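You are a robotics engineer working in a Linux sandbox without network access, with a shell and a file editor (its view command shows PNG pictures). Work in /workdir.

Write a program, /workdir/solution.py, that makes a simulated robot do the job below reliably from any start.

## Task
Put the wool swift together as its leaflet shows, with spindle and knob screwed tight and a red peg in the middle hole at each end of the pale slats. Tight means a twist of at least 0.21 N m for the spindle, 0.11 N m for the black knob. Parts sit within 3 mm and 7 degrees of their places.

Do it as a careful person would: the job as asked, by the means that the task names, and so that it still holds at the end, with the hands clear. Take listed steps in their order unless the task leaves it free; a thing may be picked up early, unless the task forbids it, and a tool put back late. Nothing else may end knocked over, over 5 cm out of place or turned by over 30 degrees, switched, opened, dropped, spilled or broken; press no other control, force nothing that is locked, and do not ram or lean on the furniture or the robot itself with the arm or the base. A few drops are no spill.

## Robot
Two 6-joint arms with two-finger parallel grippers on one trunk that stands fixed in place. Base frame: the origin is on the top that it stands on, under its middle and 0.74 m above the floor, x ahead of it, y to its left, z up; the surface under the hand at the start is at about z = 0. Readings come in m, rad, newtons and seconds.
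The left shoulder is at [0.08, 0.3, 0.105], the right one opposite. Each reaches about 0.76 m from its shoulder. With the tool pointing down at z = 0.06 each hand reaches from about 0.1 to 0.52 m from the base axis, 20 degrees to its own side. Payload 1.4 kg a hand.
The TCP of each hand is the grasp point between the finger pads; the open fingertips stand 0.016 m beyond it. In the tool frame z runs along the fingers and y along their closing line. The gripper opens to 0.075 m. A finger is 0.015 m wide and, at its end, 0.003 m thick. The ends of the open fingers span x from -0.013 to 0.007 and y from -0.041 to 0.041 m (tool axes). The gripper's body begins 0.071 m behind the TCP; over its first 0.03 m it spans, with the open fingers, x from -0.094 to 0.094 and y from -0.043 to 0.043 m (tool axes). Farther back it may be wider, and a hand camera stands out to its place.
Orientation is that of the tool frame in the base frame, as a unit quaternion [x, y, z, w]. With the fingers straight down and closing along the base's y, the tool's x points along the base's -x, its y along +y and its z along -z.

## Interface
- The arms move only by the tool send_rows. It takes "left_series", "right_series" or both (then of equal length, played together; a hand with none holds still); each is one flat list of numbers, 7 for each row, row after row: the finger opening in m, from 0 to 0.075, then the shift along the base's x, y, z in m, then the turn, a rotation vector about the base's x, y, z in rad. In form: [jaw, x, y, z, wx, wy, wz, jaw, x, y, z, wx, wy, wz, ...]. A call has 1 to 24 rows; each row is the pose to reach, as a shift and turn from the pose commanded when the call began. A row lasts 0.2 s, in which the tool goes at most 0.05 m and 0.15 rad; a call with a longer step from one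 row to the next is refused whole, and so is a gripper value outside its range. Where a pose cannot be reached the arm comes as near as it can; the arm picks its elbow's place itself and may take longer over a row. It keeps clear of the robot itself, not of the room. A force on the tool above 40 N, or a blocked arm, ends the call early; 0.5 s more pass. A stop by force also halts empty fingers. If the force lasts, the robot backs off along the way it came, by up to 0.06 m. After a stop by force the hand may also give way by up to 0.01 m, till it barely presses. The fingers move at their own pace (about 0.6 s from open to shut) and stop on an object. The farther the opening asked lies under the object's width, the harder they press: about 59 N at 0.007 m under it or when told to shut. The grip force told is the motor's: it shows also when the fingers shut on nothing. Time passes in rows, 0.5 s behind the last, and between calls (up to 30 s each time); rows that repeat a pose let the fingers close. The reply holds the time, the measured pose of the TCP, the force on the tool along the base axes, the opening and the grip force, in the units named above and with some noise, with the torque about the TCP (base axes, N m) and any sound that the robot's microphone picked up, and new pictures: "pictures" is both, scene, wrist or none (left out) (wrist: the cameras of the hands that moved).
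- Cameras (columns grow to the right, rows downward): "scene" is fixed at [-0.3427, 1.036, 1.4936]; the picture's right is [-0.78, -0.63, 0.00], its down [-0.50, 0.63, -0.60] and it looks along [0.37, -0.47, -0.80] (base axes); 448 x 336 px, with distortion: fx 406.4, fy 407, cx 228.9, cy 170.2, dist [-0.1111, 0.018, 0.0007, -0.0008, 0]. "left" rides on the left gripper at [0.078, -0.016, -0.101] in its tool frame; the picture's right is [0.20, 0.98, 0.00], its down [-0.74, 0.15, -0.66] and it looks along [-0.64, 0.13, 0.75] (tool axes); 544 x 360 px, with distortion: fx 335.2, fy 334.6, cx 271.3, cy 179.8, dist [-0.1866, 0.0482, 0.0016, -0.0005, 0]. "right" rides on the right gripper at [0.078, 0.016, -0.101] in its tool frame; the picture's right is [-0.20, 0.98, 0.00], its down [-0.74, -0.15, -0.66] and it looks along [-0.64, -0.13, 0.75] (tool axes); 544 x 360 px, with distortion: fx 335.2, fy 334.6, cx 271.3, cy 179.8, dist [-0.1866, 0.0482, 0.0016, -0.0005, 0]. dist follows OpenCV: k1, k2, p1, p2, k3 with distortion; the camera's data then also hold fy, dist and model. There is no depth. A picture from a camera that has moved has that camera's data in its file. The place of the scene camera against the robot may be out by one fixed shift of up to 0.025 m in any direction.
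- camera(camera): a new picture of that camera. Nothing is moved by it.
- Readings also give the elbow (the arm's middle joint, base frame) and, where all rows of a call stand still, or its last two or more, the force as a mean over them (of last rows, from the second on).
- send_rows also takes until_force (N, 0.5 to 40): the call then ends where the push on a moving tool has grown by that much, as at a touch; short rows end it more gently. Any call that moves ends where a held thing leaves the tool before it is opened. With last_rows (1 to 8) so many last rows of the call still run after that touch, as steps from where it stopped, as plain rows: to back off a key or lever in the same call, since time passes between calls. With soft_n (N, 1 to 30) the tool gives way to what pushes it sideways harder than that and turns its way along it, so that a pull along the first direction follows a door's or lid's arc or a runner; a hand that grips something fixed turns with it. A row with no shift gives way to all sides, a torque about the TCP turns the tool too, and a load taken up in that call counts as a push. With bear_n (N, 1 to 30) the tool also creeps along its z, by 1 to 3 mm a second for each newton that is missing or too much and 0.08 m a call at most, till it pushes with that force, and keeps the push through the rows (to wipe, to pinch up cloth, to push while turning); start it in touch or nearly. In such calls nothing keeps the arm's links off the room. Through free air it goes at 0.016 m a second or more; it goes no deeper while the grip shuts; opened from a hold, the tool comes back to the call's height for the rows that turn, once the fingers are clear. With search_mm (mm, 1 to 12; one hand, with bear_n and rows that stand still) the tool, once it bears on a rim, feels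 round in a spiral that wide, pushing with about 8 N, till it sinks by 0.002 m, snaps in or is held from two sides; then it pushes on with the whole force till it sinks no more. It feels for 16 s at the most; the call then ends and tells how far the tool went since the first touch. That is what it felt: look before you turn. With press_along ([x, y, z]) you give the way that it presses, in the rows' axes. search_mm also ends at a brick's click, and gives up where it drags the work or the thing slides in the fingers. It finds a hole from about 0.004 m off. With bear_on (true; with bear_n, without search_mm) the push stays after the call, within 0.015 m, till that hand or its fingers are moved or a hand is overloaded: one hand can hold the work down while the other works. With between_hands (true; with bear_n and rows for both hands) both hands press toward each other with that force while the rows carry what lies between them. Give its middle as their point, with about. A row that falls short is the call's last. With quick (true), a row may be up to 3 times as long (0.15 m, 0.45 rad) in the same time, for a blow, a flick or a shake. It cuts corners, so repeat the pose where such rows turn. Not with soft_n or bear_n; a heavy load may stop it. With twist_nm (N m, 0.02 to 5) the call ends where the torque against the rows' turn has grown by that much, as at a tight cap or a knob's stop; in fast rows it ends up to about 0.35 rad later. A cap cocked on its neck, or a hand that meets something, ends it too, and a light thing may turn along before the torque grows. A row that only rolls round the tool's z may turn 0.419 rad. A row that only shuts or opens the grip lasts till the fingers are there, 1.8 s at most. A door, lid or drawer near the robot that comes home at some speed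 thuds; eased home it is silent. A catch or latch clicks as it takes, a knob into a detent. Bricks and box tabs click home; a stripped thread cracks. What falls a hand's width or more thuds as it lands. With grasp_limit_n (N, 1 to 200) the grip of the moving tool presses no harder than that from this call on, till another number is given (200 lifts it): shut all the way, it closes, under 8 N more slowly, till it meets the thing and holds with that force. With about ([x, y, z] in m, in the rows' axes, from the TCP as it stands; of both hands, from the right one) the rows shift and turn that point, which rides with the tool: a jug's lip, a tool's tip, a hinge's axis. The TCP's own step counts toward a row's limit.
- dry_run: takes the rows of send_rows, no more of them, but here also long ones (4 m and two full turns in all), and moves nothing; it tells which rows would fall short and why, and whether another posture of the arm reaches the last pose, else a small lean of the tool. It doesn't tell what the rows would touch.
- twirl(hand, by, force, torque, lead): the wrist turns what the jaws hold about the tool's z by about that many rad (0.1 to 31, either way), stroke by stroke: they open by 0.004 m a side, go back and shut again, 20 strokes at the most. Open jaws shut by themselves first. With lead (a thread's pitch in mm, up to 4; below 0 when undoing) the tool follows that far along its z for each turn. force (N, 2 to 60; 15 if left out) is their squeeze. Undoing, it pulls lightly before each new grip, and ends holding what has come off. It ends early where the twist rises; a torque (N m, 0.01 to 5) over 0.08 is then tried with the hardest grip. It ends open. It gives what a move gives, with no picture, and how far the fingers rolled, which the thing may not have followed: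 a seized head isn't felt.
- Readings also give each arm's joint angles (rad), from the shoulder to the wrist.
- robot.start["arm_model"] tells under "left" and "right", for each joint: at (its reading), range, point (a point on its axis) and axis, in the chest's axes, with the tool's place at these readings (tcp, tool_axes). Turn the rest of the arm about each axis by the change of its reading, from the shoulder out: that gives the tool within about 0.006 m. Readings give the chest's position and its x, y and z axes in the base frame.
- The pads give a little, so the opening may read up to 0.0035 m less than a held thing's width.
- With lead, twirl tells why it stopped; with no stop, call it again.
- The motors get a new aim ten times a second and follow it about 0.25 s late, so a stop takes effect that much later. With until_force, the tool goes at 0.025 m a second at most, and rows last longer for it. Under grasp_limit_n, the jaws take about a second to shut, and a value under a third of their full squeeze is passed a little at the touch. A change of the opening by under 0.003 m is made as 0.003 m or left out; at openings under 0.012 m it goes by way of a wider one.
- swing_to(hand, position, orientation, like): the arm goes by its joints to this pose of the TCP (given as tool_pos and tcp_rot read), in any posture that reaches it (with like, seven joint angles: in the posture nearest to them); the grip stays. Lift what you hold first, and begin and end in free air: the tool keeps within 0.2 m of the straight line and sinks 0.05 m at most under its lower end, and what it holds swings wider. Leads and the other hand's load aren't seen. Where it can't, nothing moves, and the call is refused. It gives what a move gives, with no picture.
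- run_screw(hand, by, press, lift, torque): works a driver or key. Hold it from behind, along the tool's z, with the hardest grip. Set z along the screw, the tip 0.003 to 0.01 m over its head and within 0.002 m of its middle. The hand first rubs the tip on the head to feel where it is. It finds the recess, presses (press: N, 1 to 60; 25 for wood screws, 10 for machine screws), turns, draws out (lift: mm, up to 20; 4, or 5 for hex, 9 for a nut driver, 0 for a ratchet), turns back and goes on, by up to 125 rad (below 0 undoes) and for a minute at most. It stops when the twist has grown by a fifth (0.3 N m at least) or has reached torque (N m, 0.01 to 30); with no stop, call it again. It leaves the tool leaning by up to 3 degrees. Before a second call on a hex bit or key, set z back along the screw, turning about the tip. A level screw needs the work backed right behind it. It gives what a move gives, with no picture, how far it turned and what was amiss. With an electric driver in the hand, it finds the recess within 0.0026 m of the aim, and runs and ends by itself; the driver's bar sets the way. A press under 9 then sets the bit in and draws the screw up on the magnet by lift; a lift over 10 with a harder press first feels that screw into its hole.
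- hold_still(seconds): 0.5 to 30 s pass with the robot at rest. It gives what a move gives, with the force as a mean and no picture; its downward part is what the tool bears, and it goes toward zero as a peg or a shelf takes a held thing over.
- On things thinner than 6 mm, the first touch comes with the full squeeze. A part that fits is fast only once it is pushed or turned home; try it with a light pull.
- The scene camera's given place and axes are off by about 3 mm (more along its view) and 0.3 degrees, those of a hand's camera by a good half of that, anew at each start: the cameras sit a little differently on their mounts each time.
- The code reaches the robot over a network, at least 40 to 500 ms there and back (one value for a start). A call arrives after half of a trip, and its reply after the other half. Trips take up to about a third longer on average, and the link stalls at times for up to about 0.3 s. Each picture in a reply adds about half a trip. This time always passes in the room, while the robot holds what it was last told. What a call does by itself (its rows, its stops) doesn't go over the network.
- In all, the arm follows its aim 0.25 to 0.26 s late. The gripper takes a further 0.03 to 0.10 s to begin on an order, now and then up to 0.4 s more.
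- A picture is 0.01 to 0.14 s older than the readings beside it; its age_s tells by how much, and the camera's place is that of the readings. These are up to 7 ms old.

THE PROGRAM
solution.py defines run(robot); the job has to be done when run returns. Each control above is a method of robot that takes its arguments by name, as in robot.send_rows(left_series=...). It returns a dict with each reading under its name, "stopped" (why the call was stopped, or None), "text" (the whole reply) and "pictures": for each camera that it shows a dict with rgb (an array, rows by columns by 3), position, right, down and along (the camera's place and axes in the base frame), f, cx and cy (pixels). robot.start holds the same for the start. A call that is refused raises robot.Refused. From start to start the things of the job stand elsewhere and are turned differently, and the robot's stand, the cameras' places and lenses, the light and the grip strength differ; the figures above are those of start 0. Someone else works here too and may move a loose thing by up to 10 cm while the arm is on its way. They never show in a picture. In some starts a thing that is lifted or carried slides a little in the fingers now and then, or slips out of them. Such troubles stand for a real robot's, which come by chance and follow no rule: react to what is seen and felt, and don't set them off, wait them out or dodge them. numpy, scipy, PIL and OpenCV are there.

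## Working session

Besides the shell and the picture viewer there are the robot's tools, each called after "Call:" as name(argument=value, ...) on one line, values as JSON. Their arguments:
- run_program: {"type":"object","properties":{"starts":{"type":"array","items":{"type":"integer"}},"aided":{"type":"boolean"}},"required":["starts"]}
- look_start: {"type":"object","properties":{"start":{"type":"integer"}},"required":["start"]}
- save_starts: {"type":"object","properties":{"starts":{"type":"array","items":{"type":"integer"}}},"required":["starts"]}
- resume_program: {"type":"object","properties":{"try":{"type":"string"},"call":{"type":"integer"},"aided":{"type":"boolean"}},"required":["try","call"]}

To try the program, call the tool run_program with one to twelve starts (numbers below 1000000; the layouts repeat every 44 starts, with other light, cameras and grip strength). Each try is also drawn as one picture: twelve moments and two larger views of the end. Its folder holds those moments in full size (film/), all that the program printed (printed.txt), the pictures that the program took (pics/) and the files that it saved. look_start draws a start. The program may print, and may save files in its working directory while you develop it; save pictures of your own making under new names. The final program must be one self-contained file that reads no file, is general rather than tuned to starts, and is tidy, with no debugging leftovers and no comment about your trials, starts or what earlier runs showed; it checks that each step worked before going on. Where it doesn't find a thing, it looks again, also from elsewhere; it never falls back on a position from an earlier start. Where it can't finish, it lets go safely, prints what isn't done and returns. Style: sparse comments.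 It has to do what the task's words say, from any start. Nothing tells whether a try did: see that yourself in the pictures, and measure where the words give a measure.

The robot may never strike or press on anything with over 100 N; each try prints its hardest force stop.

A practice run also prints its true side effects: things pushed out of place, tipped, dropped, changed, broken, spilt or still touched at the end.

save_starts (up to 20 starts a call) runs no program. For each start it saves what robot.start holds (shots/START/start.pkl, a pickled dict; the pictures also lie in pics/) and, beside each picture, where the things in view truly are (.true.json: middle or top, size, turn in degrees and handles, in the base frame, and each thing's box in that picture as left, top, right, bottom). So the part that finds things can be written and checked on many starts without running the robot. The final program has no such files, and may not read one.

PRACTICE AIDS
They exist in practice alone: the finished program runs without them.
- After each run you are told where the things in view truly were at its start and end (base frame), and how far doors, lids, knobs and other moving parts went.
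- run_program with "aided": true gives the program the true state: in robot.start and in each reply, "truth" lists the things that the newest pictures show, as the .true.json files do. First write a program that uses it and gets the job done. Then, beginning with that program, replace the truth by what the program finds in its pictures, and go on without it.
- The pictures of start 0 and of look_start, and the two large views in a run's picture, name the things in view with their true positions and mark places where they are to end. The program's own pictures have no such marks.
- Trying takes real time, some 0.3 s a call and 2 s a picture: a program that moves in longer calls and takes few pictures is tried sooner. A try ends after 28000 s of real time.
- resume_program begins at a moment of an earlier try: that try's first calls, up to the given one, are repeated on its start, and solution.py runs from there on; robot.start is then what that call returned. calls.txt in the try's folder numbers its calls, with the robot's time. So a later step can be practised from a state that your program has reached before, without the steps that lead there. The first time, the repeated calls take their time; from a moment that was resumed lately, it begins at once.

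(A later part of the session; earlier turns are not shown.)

```bash
cd /workdir && cat src/06_find.py src/03_shapes.py
```

```text
# ---------------------------------------------------------------- finding things anew

CELL = 0.004
ASKEW = spread(4, 4)
TABLE = np.stack(np.meshgrid(np.arange(-0.06, 0.76, CELL), np.arange(-0.72, 0.84, CELL), [0], indexing="ij"), -1)[:, :, 0]


def stencil(points, yaw):
    """Weights that answer to a patch of this outline, seen from above, and to its surroundings."""
    corners = (points @ turn(Z * yaw).T)[:, 1::-1] / CELL
    half = np.ceil(abs(corners).max(0)).astype(int) + 4
    patch = np.zeros(2 * half[::-1] + 1, np.uint8)
    cv2.fillConvexPoly(patch, cv2.convexHull(np.round((corners + half) * 8).astype(np.int32)), 1, shift=3)
    away = cv2.distanceTransform(1 - patch, cv2.DIST_L2, 3)
    border = (away > 1.2) & (away < 4)
    return (patch / patch.sum() - border / border.sum()).astype(np.float32)


def guesses(world, shape, rest, views, height=0.0):
    """Places at some height over the table where the colours suggest this shape, the likeliest first."""
    points = apply(rest, shape.edges[shape.edges[:, 13] > 0, :3])
    points = points[points[:, 2] < 0.05]
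    size = np.ptp(points, axis=0)[:2]
    yaws = np.arange(0, np.pi, 0.02 / size.max()) if size.max() > 1.3 * size.min() else [0]
    stencils = [(yaw, stencil(points, yaw)) for yaw in (np.arange(-2, 3) * 0.04 if shape is LEAFLET else yaws)]
    found = []
    for view in views:
        P = apply(inv(view.T), TABLE + Z * (height + points[:, 2].mean() * (shape is not LEAFLET)))
        seen = view.shows(P) & (lookup(view.open, view.pixels(P) / 4) > 0.9)
        if not seen.any():
            continue
        crop = tuple(slice(i.min(), i.max() + 1) for i in np.nonzero(seen))
        P, seen = P[crop], seen[crop]
        tint = lookup(view.colour(shape.colour), view.pixels(P)) * seen
        for body in world.bodies():
            behind = 2 if body.shape.colour == shape.colour else 1
            tint[tint > 0.2] *= ~hidden(body.shape.solids @ inv(body.T) @ view.T, behind * P[tint > 0.2])
        image = ((tint - 0.4) * seen).astype(np.float32)
        scores = np.array([cv2.filter2D(image, -1, weights, borderType=cv2.BORDER_CONSTANT) for _, weights in stencils])
        best = scores.max(0)
        found += [(best[i, j], view, flat(*TABLE[crop][i, j, :2], stencils[scores[:, i, j].argmax()][0]))
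                  for i, j in zip(*np.nonzero((best == cv2.dilate(best, np.ones((9, 9)))) & (best > 0.28)))]
    return [guess[1:] for guess in sorted(found, key=lambda guess: -guess[0])]


def propped(world, shape, T):
    """The pose T on the table, raised and tilted so that the shape lies on top of the known things."""
    centres, middle, lifts = apply(T, shape.balls[:, :3]), shape.middle(T), np.arange(0, 0.08, 0.002)
    touching = clearance(centres + lifts[:, None, None] * Z, world.boxes([world.leaflet]), shape.balls[:, 3], 0.01) < 0
    needed = (touching * (lifts[:, None] + 0.002)).max(0) - (centres[:, 2] - shape.balls[:, 3])
    slopes = np.array(list(itertools.product(np.arange(-25, 26) * 0.025, repeat=2)))
    heights = (needed - slopes @ (centres - middle)[:, :2].T).max(1)
    best = np.argmin(heights + 0.003 * norm(slopes, axis=1))
    return pose(middle + Z * max(heights[best], 0), between(Z, unit(np.r_[-slopes[best], 1]))) @ pose(-middle) @ T


def merit(fit):
    """How much a fit speaks for or against a thing being there."""
    if fit is None:
        return 0
    score = np.sqrt(fit.count) * (fit.support - 0.65 - 0.5 * max(0.8 - fit.tint, 0))
    return score if score > 0 else max(score, -3) * ramp(fit.share, 0.15, 0.6)


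def vet(world, shape, options, views, first=None, level=True):
    """Fits the likeliest of some poses in one view and hears the others on it: its merit and pose."""
    def fit(view, T, sd):
        A, relative = adjoint(pose(R=T[:3, :3].T)), inv(view.T) @ T
        B = adjoint(inv(relative))
        cov = A @ np.diag(np.square(sd if level else sd + ASKEW)) @ A.T
        cov += B @ view.doubt @ B.T * (0.2 if view is first else 2)
        return match(view, shape, relative, cov, world.hiders(view), world.rng)

    T, score = options[0], 0
    if first:
        best = max((fit(first, T, np.array([0.006, 0.006, 0.001, 0.01, 0.01, 0.12])) for T in options), key=merit)
        if merit(best) <= 0:
            return 0, None
        T, score = first.T @ best.T, merit(best)
        if level:
            nearest = min(options, key=lambda option: norm(option - T))
            spot = first.T[:3, 3] + (T - first.T)[:3, 3] * (nearest - first.T)[2, 3] / (T - first.T)[2, 3]
            T = pose(spot, between(T[:3, :3] @ nearest[2, :3], Z) @ T[:3, :3])
    return score + sum(merit(fit(view, T, spread(1.5, 1.5))) for view in views if view is not first), T


def candidates(world, shapes, rest, height, views, near, reach):
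    """The well-founded poses of shapes of one outline that lie in one way at about one height."""
    tried, turns = [], 1 if abs(rest[2, 2]) > 0.8 else 2 if shapes[0] is PEG or not len(shapes[0].flanks) else 12
    for view, T in guesses(world, shapes[0], rest, views, height):
        close = [good for spot, good in tried if norm(spot - T[:3, 3]) < 0.03]
        if any(close) or len(close) > 1 or len(tried) > 30 or near is not None and norm(T[:2, 3] - near) > reach:
            continue
        options = [T @ flat(0, 0, 2 * np.pi * k / turns) @ rest for k in range(turns)]
        if height:
            lying, options = shapes[0].middle(options[0]), [propped(world, shapes[0], T) for T in options]
            if not max(0.004, height - 0.016) < (shapes[0].middle(options[0]) - lying)[2] < height + 0.016:
                continue
        results = [(*vet(world, shape, options, views, view, not height), shape) for shape in shapes]
        tried.append((T[:3, 3], max(score for score, _, _ in results) > 0.8))
        yield from ((score - 0.5 * bool(height), T, shape, bool(height)) for score, T, shape in results if score > 0.8)


def find(world, bodies, views, near=None, reach=9.0, fallen=False):
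    """Looks for those of the bodies, all of one outline, whose place is not known; fallen ones may lie anyhow."""
    missing = [body for body in bodies if not body.known]
    if not missing:
        return
    shapes = list(dict.fromkeys(body.shape for body in missing))
    ways = list(itertools.product(shapes[0].rests, (0, 0.015, 0.04, 0.065))) if fallen else [(shapes[0].rests[0], 0)]
    ways += [(perch, 0) for perch in shapes[0].perches]
    found = [entry for rest, height in ways for entry in candidates(world, shapes, rest, height, views, near, reach)]
    found.sort(key=lambda entry: (near is not None and 8 * norm(entry[1][:2, 3] - near)) - entry[0])
    world.verdicts = found  # dev
    for _, T, shape, askew in found:
        body = next((body for body in missing if body.shape is shape and not body.known), None)
        overlap = -clearance(apply(T, shape.balls[:, :3]), world.boxes(), shape.balls[:, 3], 0).mean()
        if body and (overlap < (0.002 if len(shape.flanks) else 0.001) or shape is LEAFLET):
            body.reset(None, T, ON_TABLE + (askew or shape in (SPINDLE, LEAFLET)) * ASKEW)
            world.tidy(body)


def overturned(world, view, body):
    """The pose of a slat or knob if it looks more like lying the other way up, else None."""
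    middle = pose(Z * (body.shape.edges[:, 2].max() / 2))
    poses = [body.T, body.T @ middle @ pose(R=turn(X * np.pi)) @ inv(middle)]
    fits = [match(view, body.shape, inv(view.T) @ T, np.diag(spread(0.5, 0.5) ** 2), world.hiders(view, body), world.rng)
            for T in poses]
    upright, inverted = (fit.support if fit else 0 for fit in fits)
    world.flip = upright, inverted  # dev
    return poses[1] if inverted > upright + 0.06 else None


def find_fitted(world, body, places, views):
    """Looks for a body in the likeliest of some places, each given as a parent and a pose on it."""
    places = [(parent, local) for parent, local in places if parent.known
              and all(norm((other.T - parent.T @ local)[:3, 3]) > 0.003 for other in world.bodies()
                      if other.shape is body.shape)]
    scores = [vet(world, body.shape, [parent.T @ local], views)[0] for parent, local in places]
    if max(scores, default=0) > 0.8:
        body.reset(*places[np.argmax(scores)], spread(0.6, 2))


def refind(world, body, views):
    """Looks close by for a thing that is gone from its place on the table."""
    last, body.known = body.T, False
    find(world, [body], views, last[:2, 3], 0.16)
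    found, body.known = body.known, True
    if not len(body.shape.flanks):
        body.local = min(spins(body.shape, body.T), key=lambda T: norm(T - last))
    return found


def respin(world, body, view):
    """Looks for a part that has swivelled in the fingers, or for a slat swung round with all that rides on it."""
    start, firm, results = body.local, world.P.copy(), []
    if body.held:
        body.loosen(SLIDE * 1.5, body.parent.T)
    else:
        body.loosen(np.r_[np.zeros(5), 0.12] + PUSH * (body.parent is None))
    for angle in np.arange(-6, 7) * 0.25:
        body.local = pose(R=turn(Y * angle / 2)) @ start if body.held else start @ flat(0, 0, angle)
        score = merit(world.fit(view, body))
        if score > 0.8:
            score += sum(merit(world.fit(view, rider)) for rider in world.bodies() if rider.parent is body)
            results.append((score - abs(angle), body.local))
    body.local = max(results, key=lambda result: result[0], default=(0, start))[1]
    if not results:
        world.P = firm
    return bool(results)


def survey_clutter(world, views):
    """How high other things stand on the table: the space that no view sees the table through."""
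    floor = TABLE[::2, ::2]
    heights = np.zeros(floor.shape[:2])
    i, j = np.indices(heights.shape).reshape(2, -1)
    for z in np.arange(CELL, 0.2, 2 * CELL):
        foreign = np.zeros(len(i))
        for view in views:
            if len(i):
                P = apply(inv(view.T), floor[i, j] + Z * z)
                u = view.pixels(P)[None]
                seen = view.shows(P) & (lookup(view.open, u / 4)[0] > 0.9)
                keep = ~seen | (lookup(view.colour("table"), u)[0] < 0.5)
                i, j, foreign, seen, P = i[keep], j[keep], foreign[keep], seen[keep], P[keep]
                foreign[seen] += ~hidden(world.hiders(view) - (0, 0, 0, 0.008), P[seen] * 2)
        i, j = i[foreign > 0], j[foreign > 0]
        heights[i, j] = z
    return heights


def find_pegs(world, views):
    """Finds which way round the block lies, and the pegs and spindle that stand in it."""
    ways = [world.block.T @ flat(0, 0, yaw) for yaw in (0, np.pi)]
    world.block.local = max(ways, key=lambda T: sum(vet(world, PEG, [T @ hole], views)[0] for hole in BLOCK_PEGS[2:]))
    for peg, hole in zip(world.pegs, BLOCK_PEGS):
        peg.reset(world.block, hole, spread(0.4, 1))


def find_all(world, views):
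    """Finds the things group by group; each group tells better where the cameras were for the next."""
    find(world, [world.leaflet], views)
    doubt, seen = world.P.copy(), {view: {world.leaflet: None} for view in views}
    for bodies in ([world.block], [world.base, world.cross], [world.lower, world.upper]):
        find(world, bodies, views)
        if world.block in bodies and world.block.known:
            find_pegs(world, views)
        world.reconcile(seen, 2)
    # Large corrections leave the filter too sure of itself.
    world.P = 0.99 * world.P + 0.01 * doubt
    world.reconcile({view: {} for view in views}, 1)
    find_fitted(world, world.spindle, [(world.block, BLOCK_SPINDLE)], views)
    for bodies in ([world.spindle], world.discs, [world.knob]):
        find(world, bodies, views)
# ---------------------------------------------------------------- shapes (given in mm)

AROUND = np.array([turn(Z * a) @ X for a in np.arange(12) * np.pi / 6])


class Shape:
    """Edges to look for, and a bulk of rounded boxes: middle, half size, corner radius."""

    def __init__(self, colour, boxes):
        self.colour, self.boxes = colour, np.array(boxes, float).reshape(-1, 7) * MM
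        # An edge sample: point, tangent, both face normals, sharp, in the part's colour, faceted.
        self.edges, self.flanks = np.zeros((0, 15)), np.zeros((0, 6))
        # The poses that it can rest in, that it tips over from into a better one, and that it takes on the block.
        self.rests, self.tips, self.perches = [np.eye(4)], [], []
        self.solids, balls = np.zeros((len(self.boxes), 14, 4)), [np.zeros((0, 4))]
        for planes, (middle, half, (r,)) in zip(self.solids, (np.split(b, [3, 6]) for b in self.boxes)):
            planes[:, :3] = np.vstack([AROUND, Z, -Z])
            reach = np.r_[abs(AROUND) @ (half - r) + 0.966 * r, half[2], half[2]]
            planes[:, 3] = -reach - planes[:, :3] @ middle
            size = half.min()
            if r > size:
                grid = np.vstack([AROUND * (r - size), (0, 0, 0)])
            else:
                grid = np.array(list(itertools.product(*(
                    np.linspace(size - h, h - size, min(1 + int(1.5 * (h - size) / size + 0.9), 15))
                    for h in half))))
            balls.append(np.c_[grid + middle, np.full(len(grid), size)])
        self.balls = np.vstack(balls)

    def add(self, *columns):
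        n = len(columns[0])
        rows = np.hstack([np.broadcast_to(c, (n, 3)) for c in columns])
        self.edges = np.vstack([self.edges, rows * np.r_[MM, MM, MM, np.ones(12)]])

    def line(self, a, b, n1, n2, step=3):
        n = max(1, round(norm(b - a) / step))
        self.add(a + np.outer((np.arange(n) + 0.5) / n, b - a), unit(b - a), n1, n2, (1, 1, 0))

    def ring(self, x, y, z, r, n1, n2, flags=(1, 1, 0)):
        a = np.linspace(0, 2 * np.pi, max(16, int(3 * r)), endpoint=False)
        out = np.c_[np.cos(a), np.sin(a), 0 * a]
        self.add(out * r + (x, y, z), np.cross(Z, out), out * n1[0] + Z * n1[1],
                 out * n2[0] + Z * n2[1], flags)

    def hole(self, x, y, z, r, up=1):
        self.ring(x, y, z, r, (0, up), (0, up))

    def prism(self, section, half_width, step=3):
        """The edges of an outline in x and z, counterclockwise, drawn out along y."""
        corners = np.array([(x, 0, z) for x, z in section], float)
        sides = np.roll(corners, -1, 0) - corners
        normals = unit(np.cross(Y, sides))
        for i, (a, side) in enumerate(zip(corners, sides)):
            for y in (-Y, Y):
                self.line(a + y * half_width, a + side + y * half_width, normals[i], y, step)
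            if side @ normals[i - 1] < 0:
                self.line(a - Y * half_width, a + Y * half_width, normals[i - 1], normals[i], step)
        return self

    def rolled(self, degrees):
        """The pose, rolled about x, in which it just touches the table."""
        R = turn(X * degrees * DEG)
        points = self.edges[:, :3] @ R.T
        return pose((0, -points[:, 1].mean(), -points[:, 2].min()), R)

    def middle(self, T):
        return apply(T, self.balls[:, :3].mean(0))

    def placed(self, T=np.eye(4)):
        return [(inv(T @ pose(box[:3])), box[3:6], box[6]) for box in self.boxes]

    def outline(self, eye):
        """The edge samples that face the eye, and which of them lie on the silhouette."""
        rows = [self.edges]
        r, z, nr, nz, tinted, faceted = self.flanks.T
        c = (nr * r - nz * (eye[2] - z)) / (nr * np.hypot(*eye[:2]) + 1e-12)
        for way in (-1, 1):
            a = np.arctan2(eye[1], eye[0]) + way * np.arccos(np.clip(c, -1, 1))
            out = np.c_[np.cos(a), np.sin(a), 0 * a]
            normal = out * nr[:, None] + np.outer(nz, Z)
            rows.append(np.c_[out * r[:, None] + np.outer(z, Z), np.outer(nr, Z) - out * nz[:, None],
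                              normal, normal, 0 * a, tinted, faceted][abs(c) < 0.95])
        E = np.vstack(rows)
        sight = unit(eye - E[:, :3])
        a, b = (sight * E[:, 6:9]).sum(1), (sight * E[:, 9:12]).sum(1)
        rim = (a * b < 0) | (np.arange(len(E)) >= len(self.edges))
        keep = np.where(E[:, 12] > 0, np.maximum(a, b) > 0.08, rim)
        return E[keep], rim[keep]


def clearance(points, boxes, radii=0.0, limit=9.0):
    """The distance from balls to the nearest box, up to a limit; a box is its inverse pose, half size and radius."""
    P = np.ascontiguousarray(points.reshape(-1, 3).T, np.float32)
    radii = np.broadcast_to(radii, points.shape[:-1]).astype(np.float32).ravel()
    nearest, low, high = np.full(len(radii), limit, np.float32), P - radii - limit, P + radii + limit
    for Ti, half, r in boxes:
        middle, size = -Ti[:3, 3] @ Ti[:3, :3], half @ abs(Ti[:3, :3])
        i = np.flatnonzero(((low < np.float32(middle + size)[:, None]) & (high > np.float32(middle - size)[:, None])).all(0))
        if len(i):
            x, y, z = abs(Ti[:3, :3] @ P[:, i] + Ti[:3, 3:]) - (half - (r, r, 0))[:, None]
            d = np.sqrt(np.maximum(x, 0) ** 2 + np.maximum(y, 0) ** 2) + np.minimum(np.maximum(x, y), 0) - r
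            d = np.sqrt(np.maximum(d, 0) ** 2 + np.maximum(z, 0) ** 2) + np.minimum(np.maximum(d, z), 0)
            nearest[i] = np.minimum(nearest[i], d - radii[i])
    return nearest.reshape(points.shape[:-1])


def slat(colour, length, notch_up, bore, holes=()):
    h, n = length / 2, 17.6
    low = 0 if notch_up else 9
    shape = Shape(colour, [(s * (h + n) / 2, 0, 9, (h - n) / 2, 17, 9, 0) for s in (-1, 1)]
                  + [(0, 0, low + 4.5, n, 17, 4.5, 0)])
    section = [(-h, 0), (h, 0), (h, 18), (n, 18), (n, 9), (-n, 9), (-n, 18), (-h, 18)]
    shape.prism(section if notch_up else [(x, 18 - z) for x, z in section[::-1]], 17)
    shape.hole(0, 0, low + 9, bore / 2)
    shape.hole(0, 0, low, bore / 2, -1)
    for x in holes:
        for side, up in itertools.product((-1, 1), (-1, 1)):
            shape.hole(side * x, 0, 9 + 9 * up, 5.5, up)
    shape.rests += [shape.rolled(90), shape.rolled(180)]
    shape.tips = [shape.rolled(35), shape.rolled(111)]
    return shape


def turned(colour, profile, barrels, steel=0, faceted=99):
    """A round part from its profile (radius, height) and barrels (radius, bottom, top)."""
    shape = Shape(colour, [(0, 0, (a + b) / 2, r, r, (b - a) / 2, r) for r, a, b in barrels])
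    points = np.array(profile, float)
    steps = np.diff(points, axis=0)
    normals = unit(steps[:, ::-1] * (1, -1))
    for i in range(1, len(steps)):
        r, z = points[i]
        flags = (r > steel, r > faceted)
        if steps[i] @ normals[i - 1] < 0:
            shape.ring(0, 0, z, r, normals[i - 1], normals[i], (normals[i] @ normals[i - 1] < 0.5, *flags))
        n = round(steps[i, 1] / 2)
        rows = [(*(points[i] + steps[i] * (k + 0.5) / n) * MM, *normals[i], *flags) for k in range(n)]
        shape.flanks = np.vstack([shape.flanks] + rows)
    return shape


def fingers(gap):
    """The edges of the fingers that their own camera sees."""
    shape = Shape("black", [])
    for s in (-1, 1):
        pad, tip, neck, root, knee, heel = (np.array(
            [(6.23, 1.7, 15.63), (6.23, 2.8, 15.63), (6.23, 7.6, -11.67), (6.23, 21.47, -45),
             (-23, 1.06, -1), (-42.54, 1.06, -30)]) + Y * gap / MM / 2) * (1, s, 1)
        shape.line(pad, (pad + tip) / 2, X, Z, 0.2)
        shape.line(tip + 0.06 * (neck - tip), neck, X, Y * s, 1.5)
        shape.line(neck, root, X, Y * s, 1.5)
        shape.line(knee, heel, -Y * s, -X, 1.5)
    return shape


def hand_solids(gap):
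    """What the gripper hides from its own camera."""
    tip = [(7, 0, 17), (-5, 0, 17), (7, 3.7, 17)]
    neck = [(7, 8.4, -11), (-31, 0, -11), (7, 0, -11), (-31, 5, -11)]
    root = [(7, 24.5, -50), (7, 25, -70), (7, 0, -70), (-65, 0, -62), (-65, 15, -62), (-65, 0, -70)]
    lumps = [(np.array(lump) * MM + Y * gap / 2) * (1, s, 1)
             for s in (-1, 1) for lump in (tip + neck, neck + root)]
    lumps.append(np.array(list(itertools.product((-90, 8), (-65, 65), (-61, -90)))) * MM)
    return np.array([np.resize(np.unique(ConvexHull(lump).equations.round(6), axis=0), (14, 4))
                     for lump in lumps])


BASE = slat("dark", 280, True, 8.3)
CROSS = slat("dark", 280, False, 10)
LOWER = slat("pale", 340, True, 11, (90, 122, 154))
UPPER = slat("pale", 340, False, 11, (90, 122, 154))
SPINDLE = turned("dark", [(0, 0), (2.8, 0), (4, 1.2), (4, 15), (14.7, 15), (15.7, 16), (15.7, 40), (14.7, 41),
                          (5, 41), (5, 77), (4, 78), (4, 86.8), (2.8, 88), (0, 88)],
                 [(4, 0, 15), (16, 15, 41), (5, 41, 78), (4, 78, 88)], steel=6, faceted=14)
DISC = turned("white", [(0, 0), (20, 0), (20, 9), (0, 9)], [(20, 0, 9)])
DISC.hole(0, 0, 9, 5.5)
DISC.hole(0, 0, 0, 5.5, -1)
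KNOB = turned("black", [(0, 0), (11, 0), (11, 12.3), (15.7, 12.3), (15.7, 26), (14, 28), (0, 28)],
              [(11, 0, 12.3), (15.7, 12.3, 26.5)], faceted=13)
PEG = turned("red", [(0, 0), (4, 0), (5, 1), (5, 16), (8, 16), (8, 95), (10.8, 99.5), (9.7, 106.3), (6.5, 108.8),
                     (0, 110)], [(5, 0, 16), (8, 16, 109), (10.5, 99, 106)])
BLOCK = Shape("pale", [(0, 0, 13, 80, 52, 13, 0)]).prism([(-80, 0), (80, 0), (80, 26), (-80, 26)], 52)
BLOCK_PEGS = [flat(x * MM, y * MM, 0, 10 * MM) for x in (1.5, 58.5) for y in (-30, 30)]
BLOCK_SPINDLE = flat(-56 * MM, 0, 0, 11 * MM)
LEAFLET = Shape("white", [(70, 0, 148.5, 70, 210, 148.5, 0)])
for ends, outward in (([(0, -210, 0), (0, 210, 0)], -Z), ([(0, -210, 297), (0, 210, 297)], Z),
                      ([(0, -210, 0), (0, -210, 297)], -Y), ([(0, 210, 0), (0, 210, 297)], Y)):
    LEAFLET.line(*np.array(ends, float), -X, unit(X + 0.2 * outward), 8)


def lying(height, middle, slope=0.0):
    return pose(Z * height * MM, turn(Y * (np.pi / 2 - slope))) @ pose(-Z * middle * MM)


LEAFLET.rests = [pose(R=turn(Y * 26.8 * DEG))]
SPINDLE.rests, SPINDLE.perches = [lying(16, 28)], [pose(Z * 11 * MM)]
PEG.rests, PEG.tips = [lying(9.6, 62, 0.035)], [lying(18, 62)]
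KNOB.rests += [KNOB.rolled(90), KNOB.rolled(180)]
DISC.rests, DISC.tips = [np.eye(4), DISC.rolled(90)], [DISC.rolled(40)]

UPPER_ARM = Shape(None, [(0, 0, -110, 40, 45, 150, 30)])
FOREARM = Shape(None, [(-125, 0, -5, 165, 42, 45, 0)])
HAND = Shape(None, [(-44, 0, -150, 45, 45, 70, 45), (-44, 0, -75, 54, 62, 32, 0), (-25, 0, -14, 33, 52, 30, 0)])
HAND_CAMERA = Shape(None, [(45, 0, -110, 55, 35, 20, 0)])
STAND = Shape(None, [(0, 0, 40, 60, 60, 40, 60), (-15, 0, 400, 45, 45, 400, 45)]
              + [box for y in (-300, 300) for box in ((60, y, 6, 37, 101, 6, 0), (62, y, 70, 50, 50, 70, 50))])
# The robot refuses to take a hand, or what it holds, any nearer to the feet of its arms.
GUARDED = Shape(None, [box for y in (-300, 300) for box in ((59, y, 34, 44, 111, 34, 15), (62, y, 90, 66, 66, 90, 66))])
```

```bash
cd /workdir && cat dev/harness.py dev/full.py tmp/ck.py tmp/ed.py dbg && ./dbg 027_start17 "" 200 | tail -40
```

```text
import gzip, pickle, time, os, traceback, sys
np.set_printoptions(precision=2, suppress=True, linewidth=170)
class Logged:
    def __init__(s, robot, n=0):
        s.robot, s.start, s.Refused, s.n = robot, robot.start, robot.Refused, n
        s.log = [('start', {}, s.strip(robot.start))]; s.f = open('dbg.txt', 'w', buffering=1); s.t = robot.start.get('time_s', 0)
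    def strip(s, r): return {k: ({c: {a: b for a, b in p.items() if a != 'rgb'} for c, p in v.items()} if k == 'pictures' else v) for k, v in r.items()}
    def __getattr__(s, name):
        def call(**k):
            r = getattr(s.robot, name)(**k); s.n += 1; s.log.append((name, k, s.strip(r))); s.t = r.get('time_s', s.t)
            extra = [l for l in r.get('text', '').split('\n') if l and not l.startswith(('left_', 'right_', 'chest', 'time_s', 'left joints allow', 'right joints allow', 'truth', 'picture', 'head pan'))]
            if name != 'camera' and (extra or r['stopped']): s.say('  <', name, r['stopped'], ' | '.join(extra)[:500])
            return r
        return call
    def say(s, *a): print(f'{s.n:3d} {s.t:5.0f}', *[round(x, 4) if isinstance(x, float) else x for x in a], file=s.f)
R = None
Scout.note = lambda self, *a: R.say(*a)
def _done(self, what):
    self.tried = []; R.say('DONE', what); where(self); checkpoint(self, str(R.n))
Builder.done = _done
_observe = World.observe
def observe(self, view, but=()):
    seen = _observe(self, view, but); observe.n += 1
    R.say(f'v{observe.n}', view.arm.name[0], ' '.join(f"{'' if b in seen else '!'}{'M' if hasattr(f,'moved') else ''}{b.name[:3]}:{f.count},{f.support:.2f},{f.tint:.1f},{f.surprise:.0f}" for b, f in view.fits.items() if f and (b not in seen and f.count > 40 or f.surprise > 15 or hasattr(f,'moved') or f.support < 0.75 and f.count > 40) and b.name != 'leaflet'))
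    im = cv2.resize((255 * (np.clip(view.image, 0, 255) / 255) ** 0.8).astype(np.uint8)[..., ::-1].copy(), None, fx=2, fy=2, interpolation=cv2.INTER_CUBIC)
    for f in view.fits.values():
        if f:
            for u, w in zip(f.u, f.hits): cv2.circle(im, tuple(np.round(((u + .5) * 2 - .5) * 8).astype(int)), 7, (0, 255, 0) if w > .5 else (0, 0, 255), -1, cv2.LINE_AA, 3)
    cv2.imwrite(f'v{observe.n:03d}.jpg', im, [cv2.IMWRITE_JPEG_QUALITY, 85])
    R.fits.append((R.n, view.arm.name, view.T, view.arm.q.copy(), view.arm.play.copy(), view.arm.T, [(b.name, b in seen, f.T, f.information) for b, f in view.fits.items() if f]))
    return seen
observe.n = 0
World.observe = observe
_look = Driver.look
def dlook(self, arm):
    view = _look(self, arm); w = self.world
    keep = w.clutter, w.heights; w.clutter = w.heights = None
    class P(pickle.Pickler):
        def persistent_id(s, o): return plain(o)
    pic = dict(R.log[-1][2]['pictures'][arm.name], rgb=cv2.imencode('.jpg', view.rgb, [cv2.IMWRITE_JPEG_QUALITY, 98, cv2.IMWRITE_JPEG_SAMPLING_FACTOR, cv2.IMWRITE_JPEG_SAMPLING_FACTOR_444])[1])
    reply, w.reply = w.reply, None
    with gzip.open(f'w{R.n:04d}.gz', 'wb', 1) as f: P(f).dump((arm.name, pic, w))
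    w.clutter, w.heights = keep; w.reply = reply
    return view
Driver.look = dlook
SHAPES = {k: v for k, v in globals().items() if isinstance(v, Shape)}
def plain(o):
    if isinstance(o, Shape): return ('shape', next(k for k, v in SHAPES.items() if v is o))
    if o is R: return ('robot', '')
    if isinstance(o, (View, Sighting)): return ('none', '')
    if isinstance(o, type) and o.__name__ in globals() and globals()[o.__name__] is o and o.__module__ == Shape.__module__: return ('class', o.__name__)
def checkpoint(job, tag):
    class P(pickle.Pickler):
        def persistent_id(s, o): return plain(o)
    with open(f'ck_{tag}.pkl', 'wb') as f: P(f).dump((R.n, job))
    R.say('CHECKPOINT', tag, R.n)
def restore(path):
    class U(pickle.Unpickler):
        def persistent_load(s, p): return {'shape': SHAPES, 'class': globals(), 'robot': {'': R}, 'none': {'': None}}[p[0]][p[1]]
    n, job = U(open(path, 'rb')).load()
    if R: R.n = n
    return job
def where(job):
    R.say(' '.join(f"{b.name[:3]}{(b.T[:3, 3] * 1000).round().astype(int).tolist()}" for b in job.world.bodies() if not b.seat).replace(', ', ','))
final_run = run
def run(robot):
    global R
    R = Logged(robot); R.fits = []; t0 = time.time()
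    try: main(R)
    except Exception:
        R.say(" | ".join(f"{f.name}:{f.lineno}" for f in traceback.extract_tb(sys.exc_info()[2])), traceback.format_exc().splitlines()[-1]); print(traceback.format_exc().splitlines()[-1][:200])
    finally:
        pickle.dump(R.log, open('log.pkl', 'wb')); pickle.dump(R.fits, open('fits.pkl', 'wb'))
        R.say('real', round(time.time() - t0), 'cpu', round(time.process_time()))
def main(robot):
    final_run(robot)
import sys; sys.path.insert(0,'/workdir/dev')
from tools import *
import core,gzip
SHAPES={k:v for k,v in vars(core).items() if isinstance(v,Shape)}
class U(pickle.Unpickler):
    def persistent_load(s,p): return {'shape':SHAPES,'class':vars(core),'robot':{'':None},'none':{'':None}}[p[0]][p[1]]
    def find_class(s,m,n): return getattr(core,n) if m=='<run_path>' else super().find_class(m,n)
def ck(run,n=None):
    fs=sorted(glob.glob(run+'/ck_*.pkl'),key=lambda f:int(f.split('ck_')[1][:-4]))
    return U(open(fs[-1] if n is None else f'{run}/ck_{n}.pkl','rb')).load()[1]
def wl(run,n):
    name,pic,w=U(gzip.open(f'{run}/w{n:04d}.gz')).load()
    pic['rgb']=cv2.imdecode(pic['rgb'],1); w.reply=None
    arm=next(a for a in w.arms if a.name==name)
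    return w,w.develop(arm,pic)
if __name__=='__main__':
    np.set_printoptions(precision=0,suppress=True,linewidth=220,formatter={'float':lambda x:f'{x:4.0f}'})
    E=[];S=[]
    print(Arm.SPREAD[:36]*1000)
    for run in ['025_start%d'%s for s in (3,5,8,12,13,32)]+['023_start1','023_start21','023_start8']:
        w=ck('runs/'+run).world
        for a in w.arms:
            E.append(a.errors[:36]*1000); S.append(np.sqrt(np.diag(w.P)[a.at][:36])*1000); print(E[-1],run[4:],a.name[0])
    print('mean'); print(np.mean(E,0)); print('rms');print(np.sqrt(np.mean(np.square(E),0))); print('sd');print(np.mean(S,0))
def sub(path, old, new):
    s=open('/workdir/src/'+path).read()
    assert s.count(old)==1, (path, s.count(old), old[:60])
    open('/workdir/src/'+path,'w').write(s.replace(old,new))
def span(path, a, b, new):
    s=open('/workdir/src/'+path).read(); i=s.index(a); j=s.index(b,i) if b else len(s)
    open('/workdir/src/'+path,'w').write(s[:i]+new+s[j:])
#!/bin/bash
# dbg [run-glob] [from-pattern] [width] [to-pattern]
d=$(ls -d /workdir/runs/${1:-}* | head -1); [ -d /workdir/runs/$1 ] && d=/workdir/runs/$1
if [ -n "${2:-}" ]; then awk -v a="$2" -v b="${4:-@@@}" '$0~a&&!s{s=1} s{print} s&&$0~b{exit}' $d/dbg.txt; else cat $d/dbg.txt; fi | sed 's/head pan, tilt: \[[^]]*\]//; s/np.float64//g; s/; the commanded pose is now.*//; s/  */ /g; s/^ //' | grep -v ' v[0-9]* [lr] $\|send_rows None $\|hold_still None $\|CHECKP' | cut -d' ' -f1,3- | cut -c1-${3:-200}
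271 DONE lower pale slat
271 bas[277,-86,0] upp[354,386,0] kno[19,-462,0] dis[401,-251,0] peg[328,-396,10] peg[340,-337,10] peg[384,-407,10] peg[396,-349,10] blo[333,-366,0] lea[484,-81,0]
271 fetch upper pale slat 0.7844 inf
271 hold left [28.52 0. 19.59] 0.4 0.054
273 flip upper pale slat [1. 0.83]
276 settle [-2.77 0.21 -1.86]
277 settle [ 1.25 -0.32 0.74]
279 grip 0.0337 0.034
284 watch right 2.7844 [ 0.69 0.57 -0.44] 0.3379
286 v102 r low:395,0.91,1.0,40
286 seen right [ 0.44 -0.59 29.34] [0.26 0.35 0.24]
287 seen left [ 0.69 -0.56 29.36] [0.2 0.18 0.15]
287 align 0 1.37 [-0.67 -0.57 0.03] 1
288 align 1 0.81 [-0.25 -0.27 0.14] 14
289 entry [ 0.29 -0.21 30.47] [-0.6 0.3 -0.1]
290 sink [ 0.67 -1.66 25.94] [ 2.2 -5.2 0.7]
291 sink [-0.21 -0.28 17.77] [ 2.1 -6. 0.5]
292 sink [-0.19 -0.06 6.91] [ 1.5 -5.6 0.2]
293 sink [0.06 0.08 0.68] [ 1.9 -4.7 1.6]
294 v104 r !low:437,0.78,0.8,1 spi:41,0.73,0.9,0
294 seen right [-0.55 0.54 -0.21] [0.7 0.8 0.53]
295 seen left [ 0.07 -0.22 -0.13] [0.28 0.13 0.2 ]
298 placed upper pale slat [-0.08 -0.23 -0.54] 0.2616 89.9144
298 DONE upper pale slat
298 bas[278,-86,0] kno[19,-462,0] dis[401,-251,0] peg[328,-396,10] peg[340,-337,10] peg[384,-407,10] peg[396,-349,10] blo[333,-366,0] lea[484,-81,0]
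298 fetch disc 2.6143 inf
298 hold right [-2.38 0. 18.06] 0.2 0.06
305 settle [-0.63 0.09 -0.63]
305 settle [-0.63 0.09 -0.63]
306 grip 0.036 0.04
308 TROUBLE there is no place to put the disc down
309 TROUBLE there is no place to put the disc down
310 TROUBLE there is no place to put the disc down
311 TROUBLE there is no place to put the disc down
312 TROUBLE there is no place to put the disc down
313 TROUBLE there is no place to put the disc down
314 TROUBLE there is no place to put the disc down
315 TROUBLE there is no place to put the disc down
316 TROUBLE there is no place to put the disc down
321 real 1601 cpu 128
```

```bash
cd /workdir && cat src/01_math.py src/02_kin.py src/04_vision.py
```

```text
"""Assembles the wool swift. Lengths are in m, poses are 4 x 4 matrices in the base frame."""
import contextlib
import copy
import functools
import itertools
from collections import namedtuple

import cv2
import numpy as np
from numpy.linalg import norm
from scipy import ndimage
from scipy.linalg import block_diag
from scipy.sparse.csgraph import dijkstra
from scipy.spatial import ConvexHull
from scipy.spatial.transform import Rotation

X, Y, Z = np.eye(3)
MM = 0.001
DEG = np.pi / 180


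class Trouble(Exception):
    """A step could not be done as planned."""


class Blocked(Trouble):
    """There is no free way to a pose."""


class Stopped(Trouble):
    """A move ended before its goal."""


# ---------------------------------------------------------------- geometry

def turn(v):
    return cv2.Rodrigues(np.array(v, float))[0]


def rotvec(R):
    return Rotation.from_matrix(R).as_rotvec()


def pose(p=(0, 0, 0), R=np.eye(3)):
    T = np.eye(4)
    T[:3, :3], T[:3, 3] = R, p
    return T


def flat(x, y, yaw=0.0, z=0.0):
    return pose((x, y, z), turn(Z * yaw))


def inv(T):
    return pose(-T[:3, :3].T @ T[:3, 3], T[:3, :3].T)


def apply(T, P):
    return np.asarray(P) @ T[:3, :3].T + T[:3, 3]


def twist(v):
    return pose(v[:3], turn(v[3:]))


def untwist(T):
    return np.r_[T[:3, 3], rotvec(T[:3, :3])]


def adjoint(T):
    A = np.zeros((6, 6))
    A[:3, :3] = A[3:, 3:] = T[:3, :3]
    A[:3, 3:] = np.cross(T[:3, 3], T[:3, :3].T).T
    return A


def raised(T, dz):
    return pose(Z * dz) @ T


def displaced(T, before):
    return norm((T - before)[:3, 3]) > 0.015 or norm((T - before)[:3, 0]) > 0.2


def about(axis, angles, lead=0.0):
    """Turns about the z of a frame, rising by lead for each radian."""
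    return axis @ np.array([flat(0, 0, angle, angle * lead) for angle in angles]) @ inv(axis)


def heading(T, axis=0):
    return np.arctan2(T[1, axis], T[0, axis])


def wrap(a, period=2 * np.pi):
    return (a + period / 2) % period - period / 2


def clockwise(start, T):
    """How far a pose has turned clockwise, up to three quarters of a turn."""
    return wrap(heading(start) - heading(T) - 1.5) + 1.5


def unit(v):
    return v / (norm(v, axis=-1, keepdims=True) + 1e-12)


def between(a, b):
    """The shortest rotation that takes direction a to b."""
    w = np.cross(a, b)
    return turn(unit(w) * np.arctan2(norm(w), a @ b))


def spread(shift, angle):
    """Standard deviations of a pose, given in mm and degrees."""
    return np.r_[np.ones(3) * shift * MM, np.ones(3) * angle * DEG]


# ---------------------------------------------------------------- arm kinematics
# Joints: azimuth, shoulder, elbow, wrist pitch, wrist swing, roll. All zero is the
# upper arm upright, the forearm level and the tool pointing down.

SIDES = {"left": 1, "right": -1}
AXES = np.array([Z, Y, Y, Y, X, Z])
LINKS = np.array([(0.02, 0, 0.045), (0, 0, 0.264), (0.245, 0, 0.06), (0, 0, -0.074),
                  (0, 0, 0), (-0.044, 0, -0.1663)])
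DOWN = np.diag([-1.0, 1, -1])
LOW = np.array([-2.58, -1.535, -1.535, -3.106, -1.535, -2.059])
HIGH = np.array([2.58, 2.059, 1.483, -0.035, 1.535, 2.059])


def foot(side):
    return np.array([0.06, 0.3 * side, 0.06])


def frames(side, q):
    """The frames before each joint and of the tool, for one or many postures."""
    q = np.asarray(q)
    F = np.zeros(q.shape[:-1] + (7, 4, 4))
    F[..., 0, :, :] = pose(foot(side))
    for i in range(6):
        K = np.cross(np.eye(3), AXES[i])
        a = q[..., i, None, None]
        R = F[..., i, :3, :3] @ (np.eye(3) + np.sin(a) * K + (1 - np.cos(a)) * (K @ K))
        F[..., i + 1, :3, :3] = R @ DOWN if i == 5 else R
        F[..., i + 1, :3, 3] = F[..., i, :3, 3] + R @ LINKS[i]
    F[..., 3, 3] = 1
    return F


def forward(side, q):
    return frames(side, q)[..., 6, :, :]


def inverse(side, T):
    """The posture for one or many tool poses; not a number where there is none."""
    R = T[..., :3, :3] @ DOWN
    w = T[..., :3, 3] - R @ LINKS[5] - foot(side)
    azimuth = np.arctan2(w[..., 1], w[..., 0])
    c, s = np.cos(azimuth)[..., None], np.sin(azimuth)[..., None]
    ahead, across = c * R[..., 0, :] + s * R[..., 1, :], c * R[..., 1, :] - s * R[..., 0, :]
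    pitch = np.arctan2(ahead[..., 2], R[..., 2, 2])
    r = np.hypot(w[..., 0], w[..., 1]) - 0.02 + 0.074 * np.sin(pitch)
    z = w[..., 2] - 0.045 + 0.074 * np.cos(pitch)
    d, upper, fore = np.hypot(r, z), 0.264, norm(LINKS[2])
    with np.errstate(invalid="ignore"):
        shoulder = np.arctan2(r, z) - np.arccos((d * d + upper ** 2 - fore ** 2) / (2 * d * upper))
    slope = np.arctan2(r - upper * np.sin(shoulder), z - upper * np.cos(shoulder))
    slope = slope - np.arctan2(0.245, 0.06)
    return np.stack([azimuth, shoulder, slope - shoulder, pitch - slope,
                     -np.arcsin(np.clip(across[..., 2], -1, 1)),
                     np.arctan2(across[..., 0], across[..., 1])], -1)


def leeway(q):
    """How far the nearest joint is from its end."""
    return np.nan_to_num(np.minimum(q - LOW, HIGH - q), nan=-9).min(-1)


def jacobian(side, q, point):
    """Motion of a point on the tool, and its turn, for each joint."""
    F = frames(side, q)[:6]
    axes = np.einsum("nij,nj->ni", F[:, :3, :3], AXES)
    return np.c_[np.cross(axes, point - F[:, :3, 3]), axes].T


def downward(yaw, pitch=0.0):
    """Tool axes: closing across the heading yaw, the fingers leaning along it by pitch."""
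    return turn(Z * yaw) @ turn(-Y * pitch) @ DOWN

# ---------------------------------------------------------------- pictures

# Warmth, greenness and lightness against the table's: where each begins, holds and ends.
COLOURS = {
    "table": [(-0.3, -0.15, 0.14, 0.26), (-0.07, -0.04, 0.04, 0.07), (-1.0, -0.75, 8, 9)],
    "pale": [(0.35, 0.55, 1.2, 1.5), (-0.05, -0.01, 0.12, 0.2), (-9, -8, 8, 9)],
    "dark": [(0.25, 0.42, 1.1, 1.3), (-0.2, -0.14, -0.04, -0.01), (-9, -8, 0, 0.3)],
    "red": [(0.5, 0.7, 8, 9), (-9, -8, -0.19, -0.12), (-9, -8, 8, 9)],
    "white": [(0.1, 0.19, 0.48, 0.6), (-0.12, -0.07, 0.05, 0.1), (-0.45, -0.1, 8, 9)],
    "black": [(-0.3, -0.1, 0.35, 0.5), (-0.12, -0.07, 0.05, 0.1), (-9, -8, -0.7, -0.4)],
}


def ramp(x, zero, one):
    return np.clip((x - zero) / (one - zero), 0, 1)


def hidden(solids, P, slack=0.0):
    """Which points lie behind one of the convex solids, all in camera axes."""
    if not len(solids) or not len(P):
        return np.zeros(len(P), bool)
    rate = (solids[..., :3] @ P.T).astype(np.float32)
    t = -solids[..., 3:].astype(np.float32) / np.where(abs(rate) < 1e-9, 1e-9, rate)
    enter, leave = np.where(rate < 0, t, 0).max(1), np.where(rate < 0, 1, t).min(1)
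    return ((np.minimum(leave, 1) - np.maximum(enter, 0)) * norm(P, axis=1) > slack).any(0)


def lookup(image, u, mode=cv2.INTER_LINEAR):
    u = u.astype(np.float32)
    return cv2.remap(image, u[..., 0], u[..., 1], mode, borderMode=cv2.BORDER_REPLICATE)


class View:
    """A picture with its lens, its edges by direction, and its colours as judged against the table."""

    def __init__(self, picture):
        self.rgb = picture["rgb"]
        self.f = np.array([picture["f"], picture.get("fy", picture["f"])])
        self.c = np.array([picture["cx"], picture["cy"]])
        self.k = np.array(picture.get("dist", np.zeros(5)), float)
        self.size = np.array(self.rgb.shape[1::-1])
        axes = np.array([picture["right"], picture["down"], picture["along"]]).T
        self.given = pose(picture["position"], Rotation.from_matrix(axes).as_matrix())

    def pixels(self, P):
        z = np.maximum(P[..., 2], 1e-4)
        x, y, k = P[..., 0] / z, P[..., 1] / z, self.k
        r = np.minimum(x * x + y * y, 3)
        g = 1 + r * (k[0] + r * (k[1] + r * k[4]))
        return np.stack([x * g + 2 * k[2] * x * y + k[3] * (r + 2 * x * x),
                         y * g + k[2] * (r + 2 * y * y) + 2 * k[3] * x * y], -1) * self.f + self.c

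    def rays(self, u):
        K = np.array([(self.f[0], 0, self.c[0]), (0, self.f[1], self.c[1]), (0, 0, 1)])
        flat_rays = cv2.undistortPoints(np.array(u, float).reshape(-1, 1, 2), K, self.k)[:, 0]
        return np.c_[flat_rays, np.ones(len(flat_rays))]

    def shows(self, P, margin=3):
        u = self.pixels(P)
        return (P[..., 2] > 0.03) & ((u > margin) & (u < self.size - 1 - margin)).all(-1)

    def develop(self, camera, solids, usual=None):
        """Works out edges and colours; the table is the bluest on its plane, or what is like its usual tone."""
        L = np.log(cv2.GaussianBlur(self.rgb, (0, 0), 0.8).astype(np.float32) + 8)
        L = L @ np.array([(1, -0.5, 1 / 3), (0, 1, 1 / 3), (-1, -0.5, 1 / 3)], np.float32)
        u = np.mgrid[0:self.size[0]:4, 0:self.size[1]:4].T
        self.open = 1 - hidden(self.hand, self.rays(u)).reshape(u.shape[:2]).astype(np.float32)
        self.open = cv2.erode(self.open, np.ones((3, 3)))
        u = u[1::3, 1::3].reshape(-1, 2)
        rays = self.rays(u)
        P = rays * (camera[2, 3] / np.maximum(-rays @ camera[2, :3], 1e-3))[:, None]
        spot = apply(camera, P)
        clear = (abs(spot[:, 0] - 0.28) < 0.33) & (abs(spot[:, 1]) < 0.65) & ~hidden(solids, P)
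        tones = L[u[:, 1], u[:, 0]][clear if clear.sum() > 30 else slice(None)]
        tones = tones[tones[:, 2] >= np.percentile(tones[:, 2], 15)]
        if usual is None:
            tones = tones[tones[:, 0] <= np.percentile(tones[:, 0], 60)]
        else:
            tones = np.vstack([tones[(abs(tones - usual) < (0.08, 0.04, 0.6)).all(1)]] + [usual] * 25)
        self.table = np.median(tones, 0)
        self.tones = L - self.table
        self.image = self.rgb.astype(np.float32) * (140 / np.exp(self.table[2]))
        self.colours = {}
        smooth = cv2.GaussianBlur(self.image, (0, 0), 1.2)
        gx, gy = cv2.Sobel(smooth, -1, 1, 0) / 8, cv2.Sobel(smooth, -1, 0, 1) / 8
        xx, xy, yy = (cv2.transform(g, np.ones((1, 3))) for g in (gx * gx, gx * gy, gy * gy))
        maps = []
        for a in np.arange(8) * np.pi / 8:
            along = np.maximum(xx * np.cos(a) ** 2 + xy * np.sin(2 * a) + yy * np.sin(a) ** 2, 0)
            excess = np.sqrt(along) - np.sqrt(np.maximum(xx + yy - along, 0))
            maps.append(cv2.GaussianBlur(ramp(excess, 1, 9).astype(np.float32), (0, 0), 1.3))
        self.directed = (np.array(maps) * 255).astype(np.uint8)

    def colour(self, name):
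        if name not in self.colours:
            self.colours[name] = np.prod([ramp(tone, *limits[:2]) * ramp(tone, *limits[:1:-1]) for tone, limits
                                          in zip(cv2.split(self.tones), COLOURS[name])], 0)
        return self.colours[name]

    def edginess(self, u, directions):
        """For each row of pixels, how well they lie on edges of the given directions."""
        x, y = np.clip(np.round(u), 0, self.size - 1).astype(int).transpose(2, 0, 1)
        return self.directed[directions, y, x].mean(1) / 255

    def nearest_edges(self, u, n, reach):
        """Offset and strength of the clearest edge across each point, along its normal n."""
        s = np.arange(-reach - 1, reach + 1.1, 0.5)
        along = u[:, None] + n[:, None] * s[:, None]
        profile = sum(lookup(self.image, along + n[:, None, ::-1] * (o, -o), cv2.INTER_CUBIC)
                      for o in (-1, 0, 1)) / 3
        g, s = norm(profile[:, 2:] - profile[:, :-2], axis=2), s[2:-2]
        peak = g[:, 1:-1] * ((g[:, 1:-1] >= g[:, :-2]) & (g[:, 1:-1] > g[:, 2:]))
        k = np.argmax(np.minimum(peak, 40 + 0.1 * peak) * np.exp(-0.7 * (s / reach) ** 2), 1)
        i = np.arange(len(u))
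        a, b, c = g[i, k], g[i, k + 1], g[i, k + 2]
        return s[k] + np.clip(0.25 * (a - c) / np.minimum(a - 2 * b + c, -1e-6), -0.5, 0.5), peak[i, k]


class Sighting:
    """How a shape at the pose T, in camera axes, should look in a view."""

    def __init__(self, view, shape, T, solids):
        self.view, self.shape, self.solids = view, shape, solids
        self.place(T)

    def place(self, T):
        E, rim = self.shape.outline(inv(T)[:3, 3])
        keep = np.flatnonzero(self.view.shows(apply(T, E[:, :3])))
        P = apply(T, E[keep, :3])
        keep = keep[~hidden(self.shape.solids @ inv(T), P, 0.001) & ~hidden(self.solids, P, 0.0005)]
        self.share, self.count = len(keep) / max(len(E), 1), len(keep)
        self.E, self.rim = E[keep], rim[keep]
        self.project(T)

    def project(self, T):
        self.T, E = T, self.E
        P = apply(T, E[:, :3])
        self.u = self.view.pixels(P)
        J = np.stack([(self.view.pixels(P + T[:3, i] * 1e-6) - self.u) * 1e6 for i in range(3)], -1)
        self.J = np.concatenate([J, np.cross(E[:, None, :3], J)], -1)
        n = unit(np.einsum("nij,nj->ni", J, E[:, 3:6]))[:, ::-1] * (1, -1)
        outward = np.einsum("ni,nij,nj->n", n, J, E[:, 6:9] + E[:, 9:12])
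        self.n = np.where(outward[:, None] < 0, -n, n)

    def scatter(self, cov):
        """By how many pixels the outline may be off."""
        return np.sqrt(np.einsum("nij,jk,nik->", self.J, cov, self.J) / self.count)

    def directions(self):
        return np.round(np.arctan2(self.n[:, 1], self.n[:, 0]) / np.pi * 8).astype(int) % 8

    def search(self, cov, rng):
        """Tries many poses within the covariance and returns the most promising offsets."""
        scale = self.scatter(cov)
        if scale < 1.5:
            return [np.zeros(6)]
        pick = np.linspace(0, self.count - 1, min(self.count, 120)).astype(int)
        u, n, direction, rim = self.u[pick], self.n[pick], self.directions()[pick], (self.rim * self.E[:, 13])[pick]
        root, tint = np.linalg.cholesky(cov), self.view.colour(self.shape.colour)
        J = self.J[pick] @ root
        gentle = np.linalg.cholesky(np.linalg.inv(np.eye(6) + np.einsum("nij,nik->jk", J, J) / len(J) / 4))
        z = rng.normal(0, 1.2, (int(np.clip(8 * scale ** 2, 200, 3000)), 6))
        for width in (2, 1.2, 0.7, 0):
            at = u + np.einsum("nij,kj->kni", J, z, optimize=True)
            contrast = lookup(tint, at - 2 * n) - 0.6 * lookup(tint, at + 3 * n)
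            score = self.view.edginess(at, direction) - 0.006 * (z ** 2).sum(1)
            z = z[np.argsort(-score - 0.4 * contrast @ rim / (rim.sum() + 5))[:30]]
            if width:
                z = np.vstack([z, np.repeat(z, 12, 0) + rng.normal(0, width, (360, 6)) @ gentle.T])
        return [root @ z[0], np.zeros(6)]

    def slid(self, reach):
        """The pose, shifted lengthwise, at which the ends and holes of a slat fit best."""
        across, shifts = abs(self.E[:, 3]) < 0.8, np.arange(-reach, reach, 0.0007)
        if not across.any():
            return self.T
        u = self.view.pixels(apply(self.T, self.E[across, :3] + shifts[:, None, None] * X))
        return self.T @ pose(X * shifts[np.argmax(self.view.edginess(u, self.directions()[across]))])

    def fit(self, cov, offset):
        """Draws the shape onto the edges near it; blur and facets may swell its outline."""
        T0, stiffness = self.T, np.diag(np.r_[np.zeros(6), 1 / 0.25 ** 2, 1 / 0.0003 ** 2])
        stiffness[:6, :6] = np.linalg.inv(cov)
        T, swell, self.support = T0 @ twist(offset), np.zeros(2), 0
        for reach in (4, 3, 2, 2):
            self.project(T) if reach != 3 else self.place(T)
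            if self.count < 12:
                return self
            d, strength = self.view.nearest_edges(self.u, self.n, reach)
            A = np.einsum("ni,nij->nj", self.n, self.J)
            A = np.c_[A, self.rim, (A[:, :2] * unit(self.E[:, :2])).sum(1) * self.E[:, 14]]
            x, gone = np.r_[np.zeros(6), swell], np.r_[untwist(inv(T0) @ T), 0, 0]
            for cut in (1.5, 1, 0.7, 0.5, 0.5):
                near = np.clip(1 - ((d - A @ x) / (cut * reach)) ** 2, 0, 1) ** 2
                w = ramp(strength, 4, 25) * near
                H = A.T @ (A * w[:, None])
                x = np.linalg.solve(H + stiffness, A.T @ (w * d) - stiffness @ gone)
            T, swell = T @ twist(x[:6]), x[6:]
        self.information = H[:6, :6] - H[:6, 6:] @ np.linalg.solve((H + stiffness)[6:, 6:], H[6:, :6])
        self.hits = ramp(strength, 3, 9) * (abs(d - A @ x) < 0.9)
        self.errors = d - A @ x  # dev
        self.project(T)
        gone = untwist(inv(T0) @ T)
        self.surprise = gone @ stiffness[:6, :6] @ gone
        rim = self.rim * self.E[:, 13]
        inside = lookup(self.view.colour(self.shape.colour), (self.u - 2 * self.n)[None])[0]
        self.tint = (inside @ rim + 1) / (rim.sum() + 1)
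        self.support = np.average(self.hits, weights=1 + self.rim)
        return self


def grade(fit):
    return fit.support + 0.3 * fit.tint - 0.003 * fit.surprise


def match(view, shape, T, cov, solids, rng, start=None):
    """The best fit of a shape within the covariance of the pose T, or None if it is out of sight."""
    sighting = Sighting(view, shape, T, solids)
    if sighting.count < 16:
        return None
    sighting.vague = ramp(sighting.scatter(cov), 3, 9)

    def best(offsets, fits=()):
        fits = [*fits, *(copy.copy(sighting).fit(cov, offset) for offset in offsets)]
        return max((fit for fit in fits if fit.support), key=grade, default=None)

    fit = best(sighting.search(cov, rng) if start is None else [start])
    if fit and fit.support < 0.92 and cov[0, 0] > 0.004 ** 2 and not len(shape.flanks):
        fit = best([untwist(inv(T) @ fit.slid(4 * np.sqrt(cov[0, 0]) + 0.01))], [fit])
    return fit
```

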